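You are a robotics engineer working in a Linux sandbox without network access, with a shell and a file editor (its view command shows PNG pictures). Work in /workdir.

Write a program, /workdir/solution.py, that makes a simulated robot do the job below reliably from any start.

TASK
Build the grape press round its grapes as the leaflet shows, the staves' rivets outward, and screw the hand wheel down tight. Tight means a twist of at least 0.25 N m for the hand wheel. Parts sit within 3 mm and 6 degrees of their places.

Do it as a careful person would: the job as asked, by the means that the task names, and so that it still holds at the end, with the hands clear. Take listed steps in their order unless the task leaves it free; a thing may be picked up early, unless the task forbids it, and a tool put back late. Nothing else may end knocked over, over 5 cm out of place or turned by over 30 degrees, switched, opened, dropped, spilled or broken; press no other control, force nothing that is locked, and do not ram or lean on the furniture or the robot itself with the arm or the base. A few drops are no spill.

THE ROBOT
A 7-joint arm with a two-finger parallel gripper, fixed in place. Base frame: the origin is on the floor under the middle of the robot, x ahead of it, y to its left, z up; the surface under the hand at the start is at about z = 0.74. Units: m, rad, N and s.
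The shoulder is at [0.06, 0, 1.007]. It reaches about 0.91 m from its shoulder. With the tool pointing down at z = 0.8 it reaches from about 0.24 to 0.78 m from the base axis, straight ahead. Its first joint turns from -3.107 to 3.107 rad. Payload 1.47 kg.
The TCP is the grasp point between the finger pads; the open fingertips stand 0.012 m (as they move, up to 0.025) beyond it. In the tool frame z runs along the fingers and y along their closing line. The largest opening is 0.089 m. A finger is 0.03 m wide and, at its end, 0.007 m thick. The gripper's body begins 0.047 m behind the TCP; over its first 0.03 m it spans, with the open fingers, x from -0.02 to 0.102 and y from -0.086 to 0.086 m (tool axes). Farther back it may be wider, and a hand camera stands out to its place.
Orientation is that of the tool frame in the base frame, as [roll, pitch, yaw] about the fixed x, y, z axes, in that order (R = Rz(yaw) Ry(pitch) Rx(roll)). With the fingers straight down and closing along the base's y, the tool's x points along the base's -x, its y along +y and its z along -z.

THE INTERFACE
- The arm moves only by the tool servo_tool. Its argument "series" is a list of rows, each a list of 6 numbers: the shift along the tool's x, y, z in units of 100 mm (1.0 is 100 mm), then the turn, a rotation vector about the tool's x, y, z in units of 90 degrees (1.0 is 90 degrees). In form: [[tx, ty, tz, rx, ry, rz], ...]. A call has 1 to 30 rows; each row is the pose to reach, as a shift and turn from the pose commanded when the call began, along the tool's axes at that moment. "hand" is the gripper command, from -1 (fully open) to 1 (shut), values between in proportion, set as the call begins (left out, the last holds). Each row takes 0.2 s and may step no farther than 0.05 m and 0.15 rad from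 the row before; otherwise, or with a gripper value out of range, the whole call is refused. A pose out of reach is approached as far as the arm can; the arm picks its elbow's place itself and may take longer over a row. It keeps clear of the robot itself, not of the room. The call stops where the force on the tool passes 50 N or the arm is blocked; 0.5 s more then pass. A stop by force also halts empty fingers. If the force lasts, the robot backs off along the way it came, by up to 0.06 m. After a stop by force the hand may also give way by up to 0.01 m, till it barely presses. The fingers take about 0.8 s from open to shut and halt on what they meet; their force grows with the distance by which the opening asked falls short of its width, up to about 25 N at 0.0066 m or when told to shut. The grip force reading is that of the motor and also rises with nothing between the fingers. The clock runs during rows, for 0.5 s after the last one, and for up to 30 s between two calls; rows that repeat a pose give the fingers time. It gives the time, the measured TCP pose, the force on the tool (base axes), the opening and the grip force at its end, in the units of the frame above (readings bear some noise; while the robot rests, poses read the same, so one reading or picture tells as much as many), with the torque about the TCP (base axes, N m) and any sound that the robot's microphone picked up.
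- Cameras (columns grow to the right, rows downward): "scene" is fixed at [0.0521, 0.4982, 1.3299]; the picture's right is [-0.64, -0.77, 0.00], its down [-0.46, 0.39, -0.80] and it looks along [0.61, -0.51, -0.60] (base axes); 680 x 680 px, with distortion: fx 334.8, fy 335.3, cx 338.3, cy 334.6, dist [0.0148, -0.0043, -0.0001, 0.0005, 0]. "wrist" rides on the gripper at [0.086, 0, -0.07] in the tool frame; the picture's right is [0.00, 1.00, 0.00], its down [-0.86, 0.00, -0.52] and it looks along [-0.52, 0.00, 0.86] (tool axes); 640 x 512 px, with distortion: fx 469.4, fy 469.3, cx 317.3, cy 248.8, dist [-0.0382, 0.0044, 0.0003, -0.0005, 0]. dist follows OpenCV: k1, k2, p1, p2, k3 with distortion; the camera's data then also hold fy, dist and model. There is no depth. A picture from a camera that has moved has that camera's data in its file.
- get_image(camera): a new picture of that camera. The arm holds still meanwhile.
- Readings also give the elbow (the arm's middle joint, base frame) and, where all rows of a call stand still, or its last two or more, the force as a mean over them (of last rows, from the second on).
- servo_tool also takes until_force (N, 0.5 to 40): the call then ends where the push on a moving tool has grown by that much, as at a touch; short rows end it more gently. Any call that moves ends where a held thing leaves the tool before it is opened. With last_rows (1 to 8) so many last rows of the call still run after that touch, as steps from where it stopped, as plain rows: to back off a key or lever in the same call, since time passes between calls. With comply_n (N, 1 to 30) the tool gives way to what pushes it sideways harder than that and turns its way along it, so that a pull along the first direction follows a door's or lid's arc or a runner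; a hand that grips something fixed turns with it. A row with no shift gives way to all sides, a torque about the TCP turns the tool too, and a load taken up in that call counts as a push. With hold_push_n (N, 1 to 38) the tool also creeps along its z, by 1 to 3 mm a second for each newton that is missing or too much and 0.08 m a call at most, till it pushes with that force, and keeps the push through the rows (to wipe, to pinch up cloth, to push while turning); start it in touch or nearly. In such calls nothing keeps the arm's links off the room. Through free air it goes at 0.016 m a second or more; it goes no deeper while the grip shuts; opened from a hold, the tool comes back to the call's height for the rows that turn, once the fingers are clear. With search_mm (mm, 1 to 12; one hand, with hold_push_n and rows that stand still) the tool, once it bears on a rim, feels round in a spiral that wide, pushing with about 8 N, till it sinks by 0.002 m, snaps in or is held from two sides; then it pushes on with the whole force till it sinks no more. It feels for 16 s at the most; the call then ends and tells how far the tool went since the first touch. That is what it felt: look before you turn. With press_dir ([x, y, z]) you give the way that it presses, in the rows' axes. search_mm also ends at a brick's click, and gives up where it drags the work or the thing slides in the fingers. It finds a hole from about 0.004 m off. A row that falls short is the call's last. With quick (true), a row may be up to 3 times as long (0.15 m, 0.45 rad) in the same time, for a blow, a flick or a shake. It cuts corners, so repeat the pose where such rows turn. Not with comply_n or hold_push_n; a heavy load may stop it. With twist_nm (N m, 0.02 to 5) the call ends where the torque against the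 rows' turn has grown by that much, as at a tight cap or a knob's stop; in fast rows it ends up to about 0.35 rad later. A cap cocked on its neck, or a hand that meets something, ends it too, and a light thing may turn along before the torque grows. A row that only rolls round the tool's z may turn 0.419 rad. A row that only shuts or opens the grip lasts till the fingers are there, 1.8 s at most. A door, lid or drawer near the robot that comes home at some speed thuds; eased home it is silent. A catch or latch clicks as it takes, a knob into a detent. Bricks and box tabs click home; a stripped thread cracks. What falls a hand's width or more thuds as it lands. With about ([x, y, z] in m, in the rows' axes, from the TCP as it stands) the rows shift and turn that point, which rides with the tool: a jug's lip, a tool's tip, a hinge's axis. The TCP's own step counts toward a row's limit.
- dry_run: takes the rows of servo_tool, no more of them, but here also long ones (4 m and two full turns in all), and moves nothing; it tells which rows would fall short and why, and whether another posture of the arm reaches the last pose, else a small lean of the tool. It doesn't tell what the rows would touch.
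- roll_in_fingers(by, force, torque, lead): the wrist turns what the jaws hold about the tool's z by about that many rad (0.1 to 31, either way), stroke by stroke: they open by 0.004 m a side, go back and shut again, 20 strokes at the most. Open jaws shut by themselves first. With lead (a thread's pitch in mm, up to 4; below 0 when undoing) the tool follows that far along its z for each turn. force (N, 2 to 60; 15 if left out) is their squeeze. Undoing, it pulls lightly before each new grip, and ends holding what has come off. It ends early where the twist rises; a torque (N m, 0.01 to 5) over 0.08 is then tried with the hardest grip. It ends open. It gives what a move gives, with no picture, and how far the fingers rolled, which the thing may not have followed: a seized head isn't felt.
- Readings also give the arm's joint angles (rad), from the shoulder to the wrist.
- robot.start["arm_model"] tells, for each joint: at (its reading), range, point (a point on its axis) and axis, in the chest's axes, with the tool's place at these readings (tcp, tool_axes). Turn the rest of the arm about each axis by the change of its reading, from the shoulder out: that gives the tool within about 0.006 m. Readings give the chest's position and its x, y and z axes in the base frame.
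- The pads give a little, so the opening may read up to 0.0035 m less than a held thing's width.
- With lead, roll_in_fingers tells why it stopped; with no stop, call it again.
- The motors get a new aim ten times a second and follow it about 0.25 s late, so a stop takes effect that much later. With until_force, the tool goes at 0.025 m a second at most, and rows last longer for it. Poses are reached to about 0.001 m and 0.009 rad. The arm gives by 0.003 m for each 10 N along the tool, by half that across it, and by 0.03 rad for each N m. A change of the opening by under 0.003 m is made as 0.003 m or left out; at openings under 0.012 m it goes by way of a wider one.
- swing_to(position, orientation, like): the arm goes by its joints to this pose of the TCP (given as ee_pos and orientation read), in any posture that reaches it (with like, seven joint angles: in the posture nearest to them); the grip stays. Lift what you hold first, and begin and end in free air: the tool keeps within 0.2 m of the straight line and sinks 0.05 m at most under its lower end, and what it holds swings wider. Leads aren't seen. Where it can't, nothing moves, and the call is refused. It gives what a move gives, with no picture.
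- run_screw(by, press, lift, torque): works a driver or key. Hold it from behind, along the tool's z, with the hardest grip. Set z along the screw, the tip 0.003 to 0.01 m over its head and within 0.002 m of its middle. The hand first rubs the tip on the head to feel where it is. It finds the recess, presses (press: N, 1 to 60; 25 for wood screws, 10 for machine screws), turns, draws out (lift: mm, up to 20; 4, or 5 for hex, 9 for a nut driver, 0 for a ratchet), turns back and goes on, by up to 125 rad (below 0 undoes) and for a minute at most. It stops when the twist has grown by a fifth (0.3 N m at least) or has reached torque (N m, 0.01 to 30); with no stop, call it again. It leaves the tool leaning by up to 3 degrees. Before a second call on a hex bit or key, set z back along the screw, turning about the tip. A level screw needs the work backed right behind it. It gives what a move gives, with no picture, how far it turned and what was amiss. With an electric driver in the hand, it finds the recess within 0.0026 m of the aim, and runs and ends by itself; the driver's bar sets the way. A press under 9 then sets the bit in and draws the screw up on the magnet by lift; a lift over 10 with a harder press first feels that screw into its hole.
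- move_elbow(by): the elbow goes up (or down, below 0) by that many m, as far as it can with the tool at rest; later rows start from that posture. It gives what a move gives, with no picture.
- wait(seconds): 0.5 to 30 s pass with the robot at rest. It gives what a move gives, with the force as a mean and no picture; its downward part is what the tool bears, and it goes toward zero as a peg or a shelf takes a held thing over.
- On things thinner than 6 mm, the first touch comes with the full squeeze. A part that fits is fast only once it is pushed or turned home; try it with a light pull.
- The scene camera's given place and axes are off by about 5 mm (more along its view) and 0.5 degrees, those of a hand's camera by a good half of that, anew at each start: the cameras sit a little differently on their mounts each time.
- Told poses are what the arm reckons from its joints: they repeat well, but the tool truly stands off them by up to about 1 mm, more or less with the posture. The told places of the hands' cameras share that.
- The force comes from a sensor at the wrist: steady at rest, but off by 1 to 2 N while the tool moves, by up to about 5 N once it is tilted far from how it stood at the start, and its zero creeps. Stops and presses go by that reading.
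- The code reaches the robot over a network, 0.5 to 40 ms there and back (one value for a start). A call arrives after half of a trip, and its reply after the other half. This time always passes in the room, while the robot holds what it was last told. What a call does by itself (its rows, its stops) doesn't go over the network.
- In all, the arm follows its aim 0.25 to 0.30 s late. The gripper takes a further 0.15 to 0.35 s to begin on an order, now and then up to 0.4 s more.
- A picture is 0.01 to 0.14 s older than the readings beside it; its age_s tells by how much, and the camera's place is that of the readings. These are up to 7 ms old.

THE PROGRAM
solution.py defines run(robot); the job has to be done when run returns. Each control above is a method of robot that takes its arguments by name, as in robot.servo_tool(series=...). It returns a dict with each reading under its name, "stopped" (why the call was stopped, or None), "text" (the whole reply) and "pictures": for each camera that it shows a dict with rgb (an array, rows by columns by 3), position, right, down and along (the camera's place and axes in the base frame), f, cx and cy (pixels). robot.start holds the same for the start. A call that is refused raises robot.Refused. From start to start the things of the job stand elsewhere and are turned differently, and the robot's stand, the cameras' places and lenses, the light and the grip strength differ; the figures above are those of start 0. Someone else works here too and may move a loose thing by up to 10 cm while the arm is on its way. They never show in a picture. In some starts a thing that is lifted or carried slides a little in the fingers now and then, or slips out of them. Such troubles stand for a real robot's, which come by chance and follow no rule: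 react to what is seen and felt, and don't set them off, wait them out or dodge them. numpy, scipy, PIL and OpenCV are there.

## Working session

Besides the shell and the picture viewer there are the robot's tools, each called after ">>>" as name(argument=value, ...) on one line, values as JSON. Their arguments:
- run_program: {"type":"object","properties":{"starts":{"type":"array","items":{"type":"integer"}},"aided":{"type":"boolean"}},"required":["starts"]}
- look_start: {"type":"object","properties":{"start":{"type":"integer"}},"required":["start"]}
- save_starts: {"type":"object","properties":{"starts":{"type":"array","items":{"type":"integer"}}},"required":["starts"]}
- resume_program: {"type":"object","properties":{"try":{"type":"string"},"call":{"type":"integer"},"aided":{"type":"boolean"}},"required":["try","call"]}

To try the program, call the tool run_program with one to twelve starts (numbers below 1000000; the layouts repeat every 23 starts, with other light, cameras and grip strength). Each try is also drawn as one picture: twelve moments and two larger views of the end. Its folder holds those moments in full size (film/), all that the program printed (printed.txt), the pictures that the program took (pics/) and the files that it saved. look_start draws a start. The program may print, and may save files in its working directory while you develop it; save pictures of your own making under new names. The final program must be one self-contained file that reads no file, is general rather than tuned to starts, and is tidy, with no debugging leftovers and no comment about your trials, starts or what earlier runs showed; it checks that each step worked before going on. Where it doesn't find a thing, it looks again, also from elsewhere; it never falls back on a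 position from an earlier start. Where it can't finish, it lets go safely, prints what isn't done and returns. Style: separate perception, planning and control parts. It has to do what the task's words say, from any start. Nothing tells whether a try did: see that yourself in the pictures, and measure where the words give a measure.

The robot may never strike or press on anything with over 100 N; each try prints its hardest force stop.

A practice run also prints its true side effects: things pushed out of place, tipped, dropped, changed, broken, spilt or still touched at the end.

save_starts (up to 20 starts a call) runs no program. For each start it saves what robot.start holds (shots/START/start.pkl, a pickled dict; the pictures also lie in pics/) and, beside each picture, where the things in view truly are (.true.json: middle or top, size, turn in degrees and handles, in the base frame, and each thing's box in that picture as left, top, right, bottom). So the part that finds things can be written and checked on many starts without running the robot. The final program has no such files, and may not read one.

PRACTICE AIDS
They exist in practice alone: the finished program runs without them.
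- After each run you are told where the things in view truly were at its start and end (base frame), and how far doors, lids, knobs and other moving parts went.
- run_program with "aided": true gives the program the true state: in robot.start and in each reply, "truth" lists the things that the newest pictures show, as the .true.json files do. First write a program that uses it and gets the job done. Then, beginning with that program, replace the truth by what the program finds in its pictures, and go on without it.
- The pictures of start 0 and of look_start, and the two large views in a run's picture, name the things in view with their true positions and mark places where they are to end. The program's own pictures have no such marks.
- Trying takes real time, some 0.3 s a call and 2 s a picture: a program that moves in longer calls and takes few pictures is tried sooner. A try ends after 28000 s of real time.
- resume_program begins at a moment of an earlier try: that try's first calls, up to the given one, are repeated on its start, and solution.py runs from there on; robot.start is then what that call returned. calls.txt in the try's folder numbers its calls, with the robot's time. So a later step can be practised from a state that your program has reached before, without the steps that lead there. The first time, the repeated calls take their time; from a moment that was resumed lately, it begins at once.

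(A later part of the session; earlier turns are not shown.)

View /workdir/v/a.png

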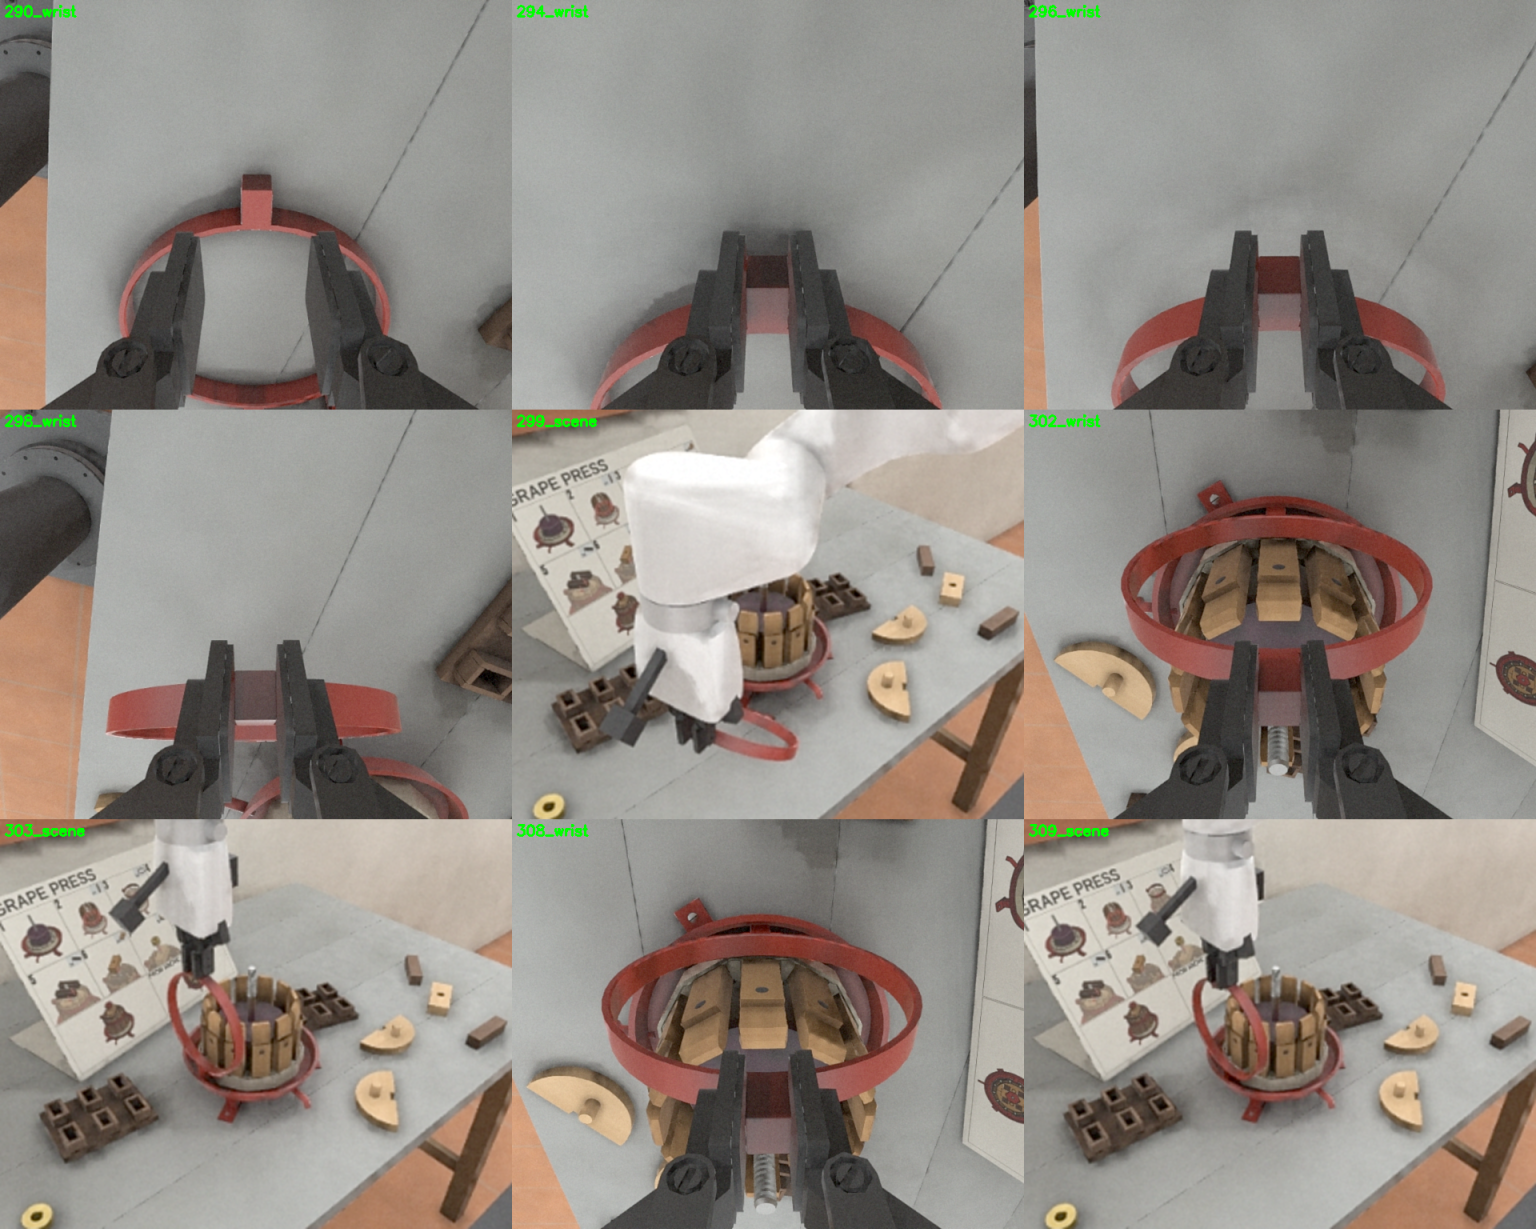

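```bash
cd /workdir && ls && cat src/a_geometry.py
```

```text
exp2head.py
explib.py
m0.npy
meas.py
mont.py
mont2.py
pics
runs
shots
show.py
solution.py
src
start0
start0model.py
v
vt.py
"""Builds the grape press: staves, hoop, half plates, blocks, washer and hand wheel."""
import cv2
import numpy as np
from scipy.optimize import least_squares
from scipy.spatial import ConvexHull
from scipy.spatial.transform import Rotation

MM = 0.001
UP = np.array([0.0, 0.0, 1.0])


# ======================================================================================
# Geometry
# ======================================================================================

def turn(vector):
    return Rotation.from_rotvec(vector).as_matrix()


def turn_vector(matrix):
    return Rotation.from_matrix(matrix).as_rotvec()


def wrap(angle, period=2 * np.pi):
    return (angle + period / 2) % period - period / 2


def heading(angle):
    return np.array([np.cos(angle), np.sin(angle), 0.0])


def unit(vectors):
    return vectors / np.maximum(np.linalg.norm(vectors, axis=-1, keepdims=True), 1e-12)


class Pose:
    """A rigid transform: axes R (as columns) and origin p."""

    def __init__(self, p=(0, 0, 0), R=None):
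        self.p = np.array(p, float)
        self.R = np.eye(3) if R is None else np.array(R, float)

    @staticmethod
    def flat(x, y, z, yaw=0.0):
        return Pose((x, y, z), turn(UP * yaw))

    @staticmethod
    def twist(six):
        return Pose(six[:3], turn(six[3:]))

    def __mul__(self, other):
        return Pose(self.R @ other.p + self.p, self.R @ other.R)

    def __call__(self, points):
        return np.asarray(points, float) @ self.R.T + self.p

    def inverse(self):
        return Pose(-self.R.T @ self.p, self.R.T)

    def shifted(self, shift):
        return Pose(self.p + shift, self.R)

    def raised(self, height):
        return self.shifted(UP * height)

    @property
    def yaw(self):
        return float(np.arctan2(self.R[1, 0], self.R[0, 0]))

    @property
    def tilt(self):
        return float(np.arccos(min(1.0, abs(self.R[2, 2]))))


def circle(radius, count=36, centre=(0, 0), phase=0.0):
    angles = phase + np.arange(count) * 2 * np.pi / count
    return np.column_stack([np.cos(angles), np.sin(angles)]) * radius + centre


def rectangle(x0, x1, y0, y1):
    return np.array([[x0, y0], [x1, y0], [x1, y1], [x0, y1]], float)


def extrude(outline, z0, z1):
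    return np.vstack([np.column_stack([outline, np.full(len(outline), z)]) for z in (z0, z1)])


class Solid:
    """A convex body, given by its corners."""

    def __init__(self, corners):
        hull = ConvexHull(corners)
        self.corners = np.asarray(corners, float)[hull.vertices]
        _, first = np.unique(hull.equations.round(5), axis=0, return_index=True)
        self.planes = hull.equations[first]

    def distance(self, points):
        """Distance to the farthest face plane; negative inside."""
        return (points @ self.planes[:, :3].T + self.planes[:, 3]).max(axis=-1)

    def hides(self, points, eye, margin):
        """Whether the sight lines from eye to points cross the body, grown by margin."""
        at_eye = self.planes[:, :3] @ eye + self.planes[:, 3] - margin
        slope = (points - eye) @ self.planes[:, :3].T
        crossing = -at_eye / np.where(np.abs(slope) < 1e-12, 1e-12, slope)
        enter = np.where(slope < 0, crossing, 0.0).max(axis=1)
        leave = np.where(slope >= 0, crossing, 1.0).min(axis=1)
        return enter < np.minimum(leave, 1.0)


class Shape:
    """A part in its own frame: convex bodies, and points along its edges."""

    def __init__(self):
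        self.solids = []
        self.edges = np.zeros((0, 4, 3))      # point, direction, normals of the two faces
        self.rounded = np.zeros(0, bool)      # edges that show only as outline

    def add_edge(self, a, b, normal_a, normal_b, rounded=False, spacing=3 * MM):
        a, b = np.array(a, float), np.array(b, float)
        count = max(1, int(np.linalg.norm(b - a) / spacing))
        rows = [[a + (b - a) * (k + 0.5) / count, unit(b - a), normal_a, normal_b]
                for k in range(count)]
        self.edges = np.concatenate([self.edges, np.array(rows, float)])
        self.rounded = np.concatenate([self.rounded, np.full(count, rounded)])

    def add_rim(self, outline, z, facing=1, closed=True):
        """The edge of a level face; the outline runs anticlockwise round the material."""
        pairs = list(zip(outline, np.roll(outline, -1, axis=0)))
        for a, b in pairs if closed else pairs[:-1]:
            self.add_edge([*a, z], [*b, z], UP * facing, unit(np.cross([*(b - a), 0], UP)))

    def add_sides(self, outline, z0, z1):
        """The upright edges between two rims."""
        steps = np.roll(outline, -1, axis=0) - outline
        normals = unit(np.column_stack([steps[:, 1], -steps[:, 0], np.zeros(len(steps))]))
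        for k, corner in enumerate(outline):
            self.add_edge([*corner, z0], [*corner, z1], normals[k - 1], normals[k],
                          rounded=normals[k - 1] @ normals[k] > 0.7)

    def add_body(self, outline, z0, z1):
        self.solids.append(Solid(extrude(outline, z0, z1)))

    def add_prism(self, outline, z0, z1, foot=True):
        self.add_body(outline, z0, z1)
        self.add_rim(outline, z1)
        self.add_sides(outline, z0, z1)
        if foot:
            self.add_rim(outline, z0, facing=-1)
        return self

    @property
    def corners(self):
        return np.vstack([solid.corners for solid in self.solids])

    def hides(self, points, eye, margin):
        hidden = np.zeros(len(points), bool)
        for solid in self.solids:
            hidden |= solid.hides(points, eye, margin)
        return hidden

    def distance(self, points):
        return np.min([solid.distance(points) for solid in self.solids], axis=0)
```

```bash
cd /workdir && cat explib.py exp2head.py start0model.py vt.py meas.py show.py; ls runs shots/0 shots/0/pics
```

```text
import numpy as np, json
from scipy.spatial.transform import Rotation as Rot
def Rof(o): return Rot.from_euler('xyz',o).as_matrix()
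def rv(w): return Rot.from_rotvec(w).as_matrix()
def tool(psi,lean=(0,0,0)):
    c,s=np.cos(psi),np.sin(psi)
    return rv(lean)@np.array([[c,s,0],[s,-c,0],[0,0,-1.]])
def pitched(psi,th):
    # th>0: fingers swing toward tool +x (camera looks steeper)
    return tool(psi)@rv([0,th,0])
class Kin:
    def __init__(s,start):
        m=start['arm_model']; A=np.array(start['chest axes']).T; o=np.array(start['chest position'])
        s.q0=np.array(m['at']); s.pt=np.array(m['point'])@A.T+o; s.ax=np.array(m['axis'])@A.T
        s.ax/=np.linalg.norm(s.ax,axis=1)[:,None]
        s.tcp=A@np.array(m['tcp'])+o; s.R0=Rot.from_matrix(A@np.array(m['tool_axes']).T).as_matrix(); s.rng=np.array(m['range'])
    def fk(s,q):
        R=np.eye(3);t=np.zeros(3);P=[];A=[]
        E=Rot.from_rotvec(s.ax*(q-s.q0)[:,None]).as_matrix()
        for i in range(7):
            P.append(R@s.pt[i]+t);A.append(R@s.ax[i])
            t=t+R@(s.pt[i]-E[i]@s.pt[i]);R=R@E[i]
        p=R@s.tcp+t;P=np.array(P);A=np.array(A)
        return p,R@s.R0,np.vstack([np.cross(A,p-P).T,A.T]),P
    def ik(s,p,R,q=None):
        az=np.arctan2(p[1],p[0]-0.06)
        if q is None:
            psi=np.arctan2(R[1,0],R[0,0])
            q=np.array([az,0.3,0,1.3,0,1.0,(az-psi+np.pi)%(2*np.pi)-np.pi])
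        idx=[0,1,3,4,5,6]
        q=q.copy()
        for it in range(60):
            pp,RR,J,_=s.fk(q);e=np.r_[p-pp,0.3*Rot.from_matrix(R@RR.T).as_rotvec()]
            if np.linalg.norm(e)<1e-4:break
            J=J[:,idx].copy();J[3:]*=0.3
            d=J.T@np.linalg.solve(J@J.T+1e-4*np.eye(6),e);d*=min(1,0.3/np.abs(d).max());q[idx]+=d
            q=np.clip(q,s.rng[:,0],s.rng[:,1]);q[3]=min(q[3],3.0);q[3]=max(q[3],0.0)
        return q,np.linalg.norm(e)
class Arm:
    def __init__(s,robot):
        s.r=robot; s.k=Kin(robot.start) if 'arm_model' in robot.start else None; s.last=robot.start; s.sync()
    def sync(s): s.p=np.array(s.last['ee_pos']); s.R=Rof(s.last['orientation'])
    def rep(s,tag,p,R):
        l=s.last; e=(np.array(l['ee_pos'])-p)*1000
        print(tag,np.round(p,4),'err',e.round(1),(1000*Rot.from_matrix(Rof(l['orientation'])@R.T).as_rotvec()).round(0),l['stopped'],l['joint angles'],l['time'],'F',l['force'],l['ft_torque'],l['grip_width'],l['grasp_force'],*[x for x in l['text'].split('\n') if x.split(':')[0] not in ('time','ee_pos','orientation','force','ft_torque','grip_width','grasp_force','joint angles','elbow','chest position','chest axes',"joints allow a turn about the tool's z of")])
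        return np.linalg.norm(e)
    def go(s,p,R=None,hand=None,step=0.04,hold=0,**kw):
        R=s.R if R is None else R
        p=np.array(p,float)
        d=s.R.T@(p-s.p); w=Rot.from_matrix(s.R.T@R).as_rotvec()
        n=int(max(1,np.ceil(np.linalg.norm(d)/step),np.ceil(np.linalg.norm(w)/0.14)))
        rows=[[float(x) for x in np.r_[d*10*k/n,w/(np.pi/2)*k/n]] for k in range(1,n+1)]
        rows+=[rows[-1]]*hold
        if hand is not None: kw['hand']=hand
        s.last=s.r.servo_tool(series=rows,**kw)
        s.p=p;s.R=R
        if s.rep('go',p,R)>4 or s.last['stopped']: s.sync()
        return s.last
    def swing(s,p,R):
        p=np.array(p,float); q,e=s.k.ik(p,R)
        s.last=s.r.swing_to(position=[float(x) for x in p],orientation=[float(x) for x in Rot.from_matrix(R).as_euler('xyz')],like=[float(x) for x in q])
        s.p=p;s.R=R
        if s.rep('swing',p,R)>4: s.sync()
    def pic(s): return s.r.get_image(camera='wrist')
def aim(t,d,R,up=0.0):
    al=rv([0,up,0])@np.array([-0.517,0,0.856])
    return np.array(t)-R@al*d-R@np.array([0.086,0,-0.07])
PR=np.array([.55006,.04878,.74]);PY=0.0101
def H(a): return np.array([np.cos(a),np.sin(a),0.])
Z=np.array([0,0,1.])
def hand(w): return float(1-2*w/0.0887)
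def tip(w): return 0.012+0.055*np.sqrt(1-((w/2-.009)/.055)**2)-.04204
def settle(a,p,R,pt=(0,0,0),n=3):
    pt=np.array(pt)
    for k in range(n):
        l=a.last;e=(p+R@pt)-(np.array(l['ee_pos'])+Rof(l['orientation'])@pt)
        if np.linalg.norm(e[:2])<0.0004: break
        a.go(a.p+e*[1,1,0],a.R)
def travel(a,p,psi,z=0.99,**kw):
    a.go([a.p[0],a.p[1],max(z,a.p[2])])
    cur=np.arctan2(a.R[1,0],a.R[0,0]);psi=(psi+np.pi)%(2*np.pi)-np.pi
    if abs(psi-cur)>2.5: a.go((a.p+[p[0],p[1],z])/2,tool((psi+cur)/2))
    a.go([p[0],p[1],z],tool(psi),**kw)
def pick(a,g,psi,w,z=0.99):
    travel(a,g,psi,z,hand=hand(w));a.go(g+Z*0.06);a.pic();a.go(g,step=0.02);settle(a,g,a.R)
    a.go(a.p,hand=1,hold=2);a.pic();a.go(a.p+Z*0.03,step=0.01);a.pic()
S0={'arm_model': {'at': [1.42611, -0.7189, -0.70407, 1.9888, -0.44628, 1.72439, -2.35759], 'range': [[-3.05433, 3.05433], [-2.02458, 2.05949], [-3.05433, 3.05433], [-0.05236, 3.15905], [-3.05433, 3.05433], [-1.65806, 3.10669], [-3.05433, 3.05433]], 'point': [[0.06, 0.0, 0.0], [0.06, 0.0, 0.0], [0.0322, -0.191, 0.2205], [0.0701, -0.1661, 0.2468], [0.3258, 0.0417, 0.3684], [0.3258, 0.0417, 0.3684], [0.3796, 0.0954, 0.2714]], 'axis': [[0.0, 0.0, 1.0], [-0.9895, 0.1443, 0.0], [-0.095, -0.6517, 0.7525], [-0.6839, 0.592, 0.4264], [0.6996, 0.6979, 0.1533], [-0.7062, 0.708, -0.0002], [0.0004, 0.0001, -1.0]], 'slides': [False, False, False, False, False, False, False], 'tcp': [0.3797, 0.0954, 0.1216], 'tool_axes': [[-1.0, 0.0, -0.0004], [0.0, 1.0, 0.0001], [0.0004, 0.0001, -1.0]]}, 'chest axes': [[1.0, 0.0004, 0.0], [-0.0004, 1.0, 0.0], [0.0, 0.0, 1.0]], 'chest position': [-0.0, -0.0001, 1.0069]}
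import cv2,json,numpy as np
np.set_printoptions(precision=4,suppress=True,linewidth=160)
def load(d,n,cam='wrist'):
    p=json.load(open(f'{d}/pics/{n:03d}_{cam}.json'))
    for k in ('position','right','down','along','dist'): p[k]=np.array(p[k])
    p['rgb']=cv2.imread(f'{d}/pics/{n:03d}_{cam}.png')[:,:,::-1].copy(); return p
def KK(p): return np.array([[p['f'],0,p['cx']],[0,p['fy'],p['cy']],[0,0,1]])
def proj(p,P):
    P=np.asarray(P,float);d=P-p['position']; z=d@p['along'];x=d@p['right']/z;y=d@p['down']/z
    r2=x*x+y*y;k=p['dist'];s=1+k[0]*r2+k[1]*r2*r2
    xd=x*s+2*k[2]*x*y+k[3]*(r2+2*x*x); yd=y*s+k[2]*(r2+2*y*y)+2*k[3]*x*y
    return np.stack([p['f']*xd+p['cx'],p['fy']*yd+p['cy']],-1)
def rays(p,uv):
    n=cv2.undistortPoints(np.asarray(uv,float).reshape(-1,1,2),KK(p),p['dist']).reshape(-1,2)
    r=n[:,:1]*p['right']+n[:,1:]*p['down']+p['along'];return r/np.linalg.norm(r,axis=1)[:,None]
def tri(obs):
    A=0;b=0
    for p,uv in obs:
        r=rays(p,[uv])[0];M=np.eye(3)-np.outer(r,r);A=A+M;b=b+M@p['position']
    return np.linalg.solve(A,b)
def ortho(p,o,ex,ey,w,h,res):
    U,V=np.meshgrid((np.arange(w)-w/2)*res,(np.arange(h)-h/2)*res)
    uv=proj(p,np.array(o)+U[...,None]*np.array(ex)+V[...,None]*np.array(ey)).astype(np.float32)
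    return cv2.remap(p['rgb'],uv[...,0],uv[...,1],cv2.INTER_CUBIC)
def save(n,im): cv2.imwrite(f'/workdir/v/{n}.png',np.ascontiguousarray(im[:,:,::-1]))
def grid(ims,c):
    ims=list(ims)
    while len(ims)%c: ims.append(ims[0]*0)
    return np.vstack([np.hstack(ims[k:k+c]) for k in range(0,len(ims),c)])
def gam(im,g=0.7): return (255*(im/255.)**g).astype(np.uint8)
from vt import *
exec(open('/workdir/src/a_geometry.py').read())
def cam(p,m):
    R=Rotation.from_matrix(np.column_stack([p['right'],p['down'],p['along']])).as_matrix()
    q=dict(p);q['position']=p['position']+R@m[:3];R=R@turn(m[3:]);q['right'],q['down'],q['along']=R.T;return q
def feat(p):
    if 'F' not in p:
        a=p['rgb'].astype(np.float32);p['F']=cv2.GaussianBlur(a,(0,0),0.6)
    return p['F']
def search(p,uv,n,reach,sign=None):
    s=np.arange(-reach-1,reach+1.01,0.5);t=np.stack([-n[:,1],n[:,0]],1)
    pr=0
    for k in (-1.5,0,1.5):
        g=(uv[:,None]+s[None,:,None]*n[:,None]+k*t[:,None]).astype(np.float32)
        pr=pr+cv2.remap(feat(p),g[...,0],g[...,1],cv2.INTER_LINEAR)/3
    d=pr[:,2:]-pr[:,:-2];g=np.linalg.norm(d,axis=2);s=s[1:-1]
    if sign is not None:
        ch=(pr[...,0]-pr[...,1:].min(2))/(pr.sum(2)+30);dc=ch[:,2:]-ch[:,:-2];dl=d.sum(2);k=sign[:,None]
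        good=np.where(k==1,dl>0,np.where(k==-1,dl<0,np.where(k==2,dc>0.004,np.where(k==-2,dc<-0.004,True))))
    else: good=g>-1
    pk=good[:,1:-1]&(g[:,1:-1]>=g[:,2:])&(g[:,1:-1]>g[:,:-2])
    sc=np.where(pk,g[:,1:-1]*np.exp(-0.5*(s[1:-1]/reach)**2),0);i=sc.argmax(1)+1;r=np.arange(len(i))
    a,b,c=g[r,i-1],g[r,i],g[r,i+1]
    return s[i]+0.25*(a-c)/np.minimum(a-2*b+c,-1e-6),np.where(sc.max(1)>0,b,0)
def fingermask(uv): return (uv[:,1]>310)&((uv[:,0]<160)|(uv[:,0]>480))
def mfit(pics,curves,x0,m0=np.zeros(6),freem=False,reaches=(12,8,5,3,2,2),vis=None,name='a',zoom=2,free=None,show=None,cue=None):
    """curves(x)-> list of (N,3) polylines (dense). vis(x,k,P,eye)->mask"""
    x=np.r_[x0,m0];nx=len(x0);fr=np.array((list(range(nx)) if free is None else list(free))+(list(range(nx,nx+6)) if freem else []))
    def pts(x):
        C=curves(x[:nx]);return np.vstack([(c[1:]+c[:-1])/2 for c in C]),np.vstack([unit(np.diff(c,axis=0)) for c in C]),np.concatenate([np.full(len(c)-1,k) for k,c in enumerate(C)])
    for reach in reaches:
        P,T,K=pts(x);obs=[]
        for p in pics:
            q=cam(p,x[nx:]);uv=proj(q,P);t=unit(proj(q,P+T*1e-4)-uv);n=np.stack([t[:,1],-t[:,0]],1)
            ok=(uv>4).all(1)&(uv[:,0]<635)&(uv[:,1]<507)&~fingermask(uv)
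            if vis: ok&=vis(x[:nx],K,P,T,q['position'])
            i=np.nonzero(ok)[0]
            if len(i)==0: obs.append((i,uv[i],n[i]));continue
            s,g=search(p,uv[i],n[i],reach,None if cue is None else cue(x[:nx],K,P,T,q['position'])[i]);k=g>5;i=i[k];obs.append((i,uv[i]+n[i]*s[k,None],n[i]))
        def res(z):
            y=x.copy();y[fr]=z;P=pts(y)[0]
            return np.concatenate([((proj(cam(p,y[nx:]),P[i])-e)*n).sum(1) for p,(i,e,n) in zip(pics,obs)]+[y[nx:nx+3]/0.01,y[nx+3:]/0.02])
        r=least_squares(res,x[fr],loss='cauchy',f_scale=max(0.5,reach/5),x_scale=0.001);x[fr]=r.x
    print('n',len(r.fun),'mad',np.median(np.abs(r.fun)).round(3),'x(mm)',(x[:nx]*1000).round(2),'mount',(x[nx:]*1000).round(2))
    ims=[];P=pts(x)[0]
    for p,(i,e,n) in list(zip(pics,obs))[:show]:
        im=cv2.resize(gam(p['rgb']),None,fx=zoom,fy=zoom,interpolation=cv2.INTER_CUBIC);uv=(proj(cam(p,x[nx:]),P)+0.5)*zoom-0.5
        for u in uv[i]: cv2.circle(im,tuple(int(round(a)) for a in u),1,(0,255,0),-1)
        c=uv.mean(0).astype(int);x0=int(np.clip(c[0]-320,0,im.shape[1]-640));y0=int(np.clip(c[1]-320,0,im.shape[0]-640));ims.append(im[y0:y0+640,x0:x0+640])
    save(name,grid(ims,min(3,len(ims))))
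    return x[:nx],x[nx:]
def loop(o,z,per=1):
    o=np.vstack([o,o[:1]]);t=np.arange((len(o)-1)*per+1)/per
    return np.column_stack([np.interp(t,np.arange(len(o)),o[:,0]),np.interp(t,np.arange(len(o)),o[:,1]),t*0+z])

def facing(P,T,eye): return (np.cross(T,UP)*(eye-P)).sum(1)>0
def topcue(x,K,P,T,eye): return np.where(facing(P,T,eye),1,2)
import sys,glob,cv2,numpy as np
from vt import gam,grid,save
d=sys.argv[1];ims=[]
fs=sorted(glob.glob(f'{d}/pics/*.png'))
sel=sys.argv[2:] 
fs=[f for s in sel for f in fs if int(f.split('/')[-1].split('_')[0])==int(s)] if sel else fs
for f in fs:
    im=gam(cv2.imread(f)[:,:,::-1])
    if 'scene' in f: im=cv2.resize(im[200:456,190:510],(640,512),interpolation=cv2.INTER_CUBIC)
    im=np.ascontiguousarray(im);cv2.putText(im,f.split('/')[-1][:-4],(5,20),0,0.6,(0,255,0),2);ims.append(im)
g=grid(ims,min(3,len(ims)))
save('a',cv2.resize(g,None,fx=0.8,fy=0.8,interpolation=cv2.INTER_AREA) if len(ims)>3 else g)
runs:
003_start0
004_start0
005_start0
006_start0
007_start0

shots/0:
pics
start.pkl

shots/0/pics:
000_scene.json
000_scene.png
000_scene.true.json
000_wrist.json
000_wrist.png
000_wrist.true.json
```

View /workdir/start0/pics/000_scene.png

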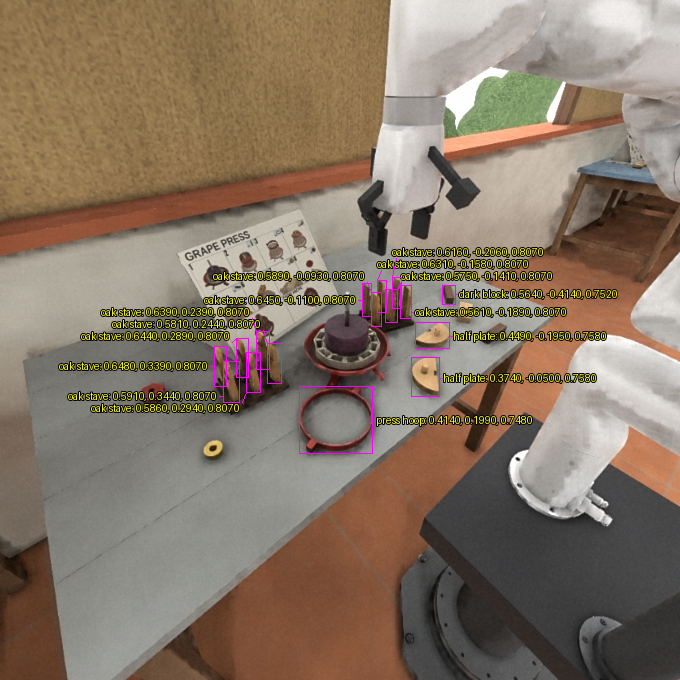

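```bash
cd /workdir && cat solution.py | tail -40; ls runs/007_start0 runs/007_start0/pics runs/006_start0/film; ls v; tail -5 runs/006_start0/calls.txt
```

```text
    def swing(s,p,R):
        p=np.array(p,float); q,e=s.k.ik(p,R)
        s.last=s.r.swing_to(position=[float(x) for x in p],orientation=[float(x) for x in Rot.from_matrix(R).as_euler('xyz')],like=[float(x) for x in q])
        s.p=p;s.R=R
        if s.rep('swing',p,R)>4: s.sync()
    def pic(s): return s.r.get_image(camera='wrist')
def aim(t,d,R,up=0.0):
    al=rv([0,up,0])@np.array([-0.517,0,0.856])
    return np.array(t)-R@al*d-R@np.array([0.086,0,-0.07])
PR=np.array([.55006,.04878,.74]);PY=0.0101
def H(a): return np.array([np.cos(a),np.sin(a),0.])
Z=np.array([0,0,1.])
def hand(w): return float(1-2*w/0.0887)
def tip(w): return 0.012+0.055*np.sqrt(1-((w/2-.009)/.055)**2)-.04204
def settle(a,p,R,pt=(0,0,0),n=3):
    pt=np.array(pt)
    for k in range(n):
        l=a.last;e=(p+R@pt)-(np.array(l['ee_pos'])+Rof(l['orientation'])@pt)
        if np.linalg.norm(e[:2])<0.0004: break
        a.go(a.p+e*[1,1,0],a.R)
def travel(a,p,psi,z=0.99,**kw):
    a.go([a.p[0],a.p[1],max(z,a.p[2])])
    cur=np.arctan2(a.R[1,0],a.R[0,0]);psi=(psi+np.pi)%(2*np.pi)-np.pi
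    if abs(psi-cur)>2.5: a.go((a.p+[p[0],p[1],z])/2,tool((psi+cur)/2))
    a.go([p[0],p[1],z],tool(psi),**kw)
def pick(a,g,psi,w,z=0.99):
    travel(a,g,psi,z,hand=hand(w));a.go(g+Z*0.06);a.pic();a.go(g,step=0.02);settle(a,g,a.R)
    a.go(a.p,hand=1,hold=2);a.pic();a.go(a.p+Z*0.03,step=0.01);a.pic()
def run(robot):
    a=Arm(robot);a.k=Kin(S0)
    hy=1.8655;g=np.array([.41435,.19798,.74])+H(hy)*0.0945+Z*(0.002+tip(.014))
    pick(a,g,hy,0.035)
    a.go(a.p+Z*0.1);a.pic();robot.get_image(camera='scene')
    ps=PY+np.pi/2;t=PR+H(ps)*0.0945+Z*(0.116+0.002+tip(.014))
    travel(a,t,ps,z=0.99);a.pic();robot.get_image(camera='scene')
    a.go(t+Z*0.06);settle(a,t+Z*0.06,a.R,(-.0945,0,0));a.pic();robot.get_image(camera='scene')
    a.go(t+Z*0.034,step=0.002,until_force=3);a.pic()
    a.go(t+Z*0.015,step=0.001,until_force=5);a.pic()
    if not a.last['stopped']: a.go(t-Z*0.004,step=0.001,until_force=5);a.pic()
    a.go(a.p,hand=hand(0.03),hold=2);a.go(a.p+Z*0.08);a.pic()
runs/006_start0/film:
00_0s.png
01_17s.png
02_43s.png
03_65s.png
04_82s.png
05_110s.png
06_133s.png
07_169s.png
08_199s.png
09_233s.png
10_293s.png
11_335s.png

runs/007_start0:
calls.txt
film
film.png
pics
printed.txt
solution.py

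runs/007_start0/pics:
290_wrist.json
290_wrist.png
294_wrist.json
294_wrist.png
296_wrist.json
296_wrist.png
298_wrist.json
298_wrist.png
299_scene.json
299_scene.png
302_wrist.json
302_wrist.png
303_scene.json
303_scene.png
308_wrist.json
308_wrist.png
309_scene.json
309_scene.png
311_wrist.json
311_wrist.png
a.png
b.png
s_a.png
s_b.png
s_c.png
s_d.png
top.png
w_a.png
w_b.png
w_c.png
w_d.png
z.png
250 326.9 s get_image
251 329.9 s servo_tool
252 329.9 s get_image
253 335.4 s servo_tool
254 335.4 s get_image
```

```bash
cd /workdir && python3 show.py runs/006_start0 285 288 && cp v/a.png v/b.png && python3 show.py runs/007_start0 290 294 296 298 302 308; cat runs/007_start0/printed.txt | cut -c1-260
```

```text
go [0.5872 0.0493 0.9949] err [ 0.8 -0.3  0.1] [ 0. -1.  3.] None [0.047, 0.183, 0.051, 1.735, -0.014, 1.222, 0.098] 327.6 F [-0.4, -0.3, -0.2] [0.06, -0.05, -0.01] 0.0887 0.0 mean force: [-0.26, -0.15, 0.05]
go [0.3869 0.2884 0.99  ] err [ 0.5 -0.2  1.3] [-3.  3.  2.] None [0.365, -0.131, 0.34, 2.105, 0.047, 1.164, -1.185] 331.0 F [-0.2, -0.1, 0.2] [0.03, -0.02, 0.0] 0.0353 0.1
go [0.3869 0.2884 0.8269] err [-0.  -0.1  0.8] [-2.  5.  0.] None [0.374, 0.12, 0.349, 2.347, -0.061, 0.688, -1.1] 332.5 F [0.2, 0.2, 0.5] [-0.01, 0.03, -0.01] 0.0353 0.1
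go [0.3869 0.2884 0.7669] err [-0.6 -0.5  1.2] [-2.  5.  0.] None [0.394, 0.274, 0.314, 2.372, -0.164, 0.52, -1.025] 333.9 F [-0.2, 0.0, 0.3] [0.01, -0.02, 0.0] 0.0353 0.1
go [0.3875 0.2889 0.7669] err [-0.5 -0.2  1.5] [-1.  3.  0.] None [0.396, 0.276, 0.314, 2.368, -0.166, 0.52, -1.023] 334.6 F [-0.2, -0.1, 0.4] [0.02, -0.03, -0.01] 0.0353 0.0
go [0.3875 0.2889 0.7669] err [-0.6 -0.2  1.6] [-1.  3.  0.] None [0.398, 0.274, 0.312, 2.368, -0.168, 0.52, -1.021] 336.4 F [-0.4, 0.0, 0.7] [0.12, 0.01, -0.04] 0.014 25.0 mean force: [-0.34, -0.06, 0.74]
go [0.3875 0.2889 0.7969] err [-0.   0.3  1.3] [4. 5. 1.] None [0.374, 0.194, 0.344, 2.363, -0.103, 0.599, -1.072] 337.7 F [-0.1, -0.2, -1.9] [0.22, 0.06, -0.02] 0.014 25.2
go [0.3875 0.2889 0.8969] err [-0.8 -0.5  0.8] [3. 6. 1.] None [0.353, -0.023, 0.367, 2.276, 0.019, 0.89, -1.161] 338.9 F [-0.3, -0.1, -2.2] [0.19, 0.01, -0.01] 0.014 24.9
go [0.3875 0.2889 0.99  ] err [ 0.7 -0.5  1.6] [3. 5. 1.] None [0.351, -0.131, 0.351, 2.103, 0.054, 1.164, -1.187] 340.1 F [0.0, -0.4, -1.9] [0.23, 0.06, 0.0] 0.014 24.1
go [0.5491 0.1433 0.99  ] err [-0.1  0.3  1.3] [-2.  2.  2.] None [0.148, 0.12, 0.147, 1.826, -0.021, 1.199, -1.281] 342.6 F [-0.1, -0.2, -1.8] [0.05, -0.01, -0.01] 0.014 25.1
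go [0.5491 0.1433 0.9429] err [ 5.2  1.6 33.2] [  2. -16.  -5.] None [0.148, 0.14, 0.145, 1.852, -0.026, 1.138, -1.274] 343.5 F [-3.6, -1.6, 40.9] [-0.24, 0.69, -0.15] 0.0144 24.6
go [0.5491 0.1433 0.9761] err [ 1.2  1.4 -0.3] [ 0. -5.  2.] None [0.148, 0.12, 0.147, 1.878, -0.023, 1.124, -1.274] 344.3 F [-2.2, -0.4, 40.1] [-0.22, 0.56, -0.12] 0.0144 25.4
go [0.5477 0.1418 0.9761] err [ 1.4  2.4 -0.3] [ 1. -7.  2.] None [0.148, 0.115, 0.147, 1.885, -0.021, 1.121, -1.276] 345.0 F [-2.1, 0.9, 40.0] [-0.19, 0.51, -0.14] 0.0144 24.6
go [0.5475 0.1409 0.9761] err [ 1.1  3.1 -0.3] [ 3. -9.  2.] None [0.147, 0.112, 0.147, 1.89, -0.021, 1.117, -1.278] 345.8 F [-2.4, 1.7, 39.7] [-0.15, 0.44, -0.16] 0.014 25.0
go [0.5491 0.1433 0.9169] err [-0.5  1.  59.1] [ 0. -1. -0.] stopped in row 3: the force on the tool changed by as much as was asked; the commanded pose now lies on the row's line, as far along as the tool got [0.148, 0.115, 0.148, 1.881, -0.023, 1.129, -1.272
Traceback (most recent call last):
  File "solution.py", line 97, in run
    a.go(t+Z*0.015,step=0.001,until_force=5);a.pic()
    ~~~~^^^^^^^^^^^^^^^^^^^^^^^^^^^^^^^^^^^^
  File "solution.py", line 56, in go
    s.last=s.r.servo_tool(series=rows,**kw)
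           ~~~~~~~~~~~~~~^^^^^^^^^^^^^^^^^^
Refused: the rows must be a list of 1 to 30 entries
```

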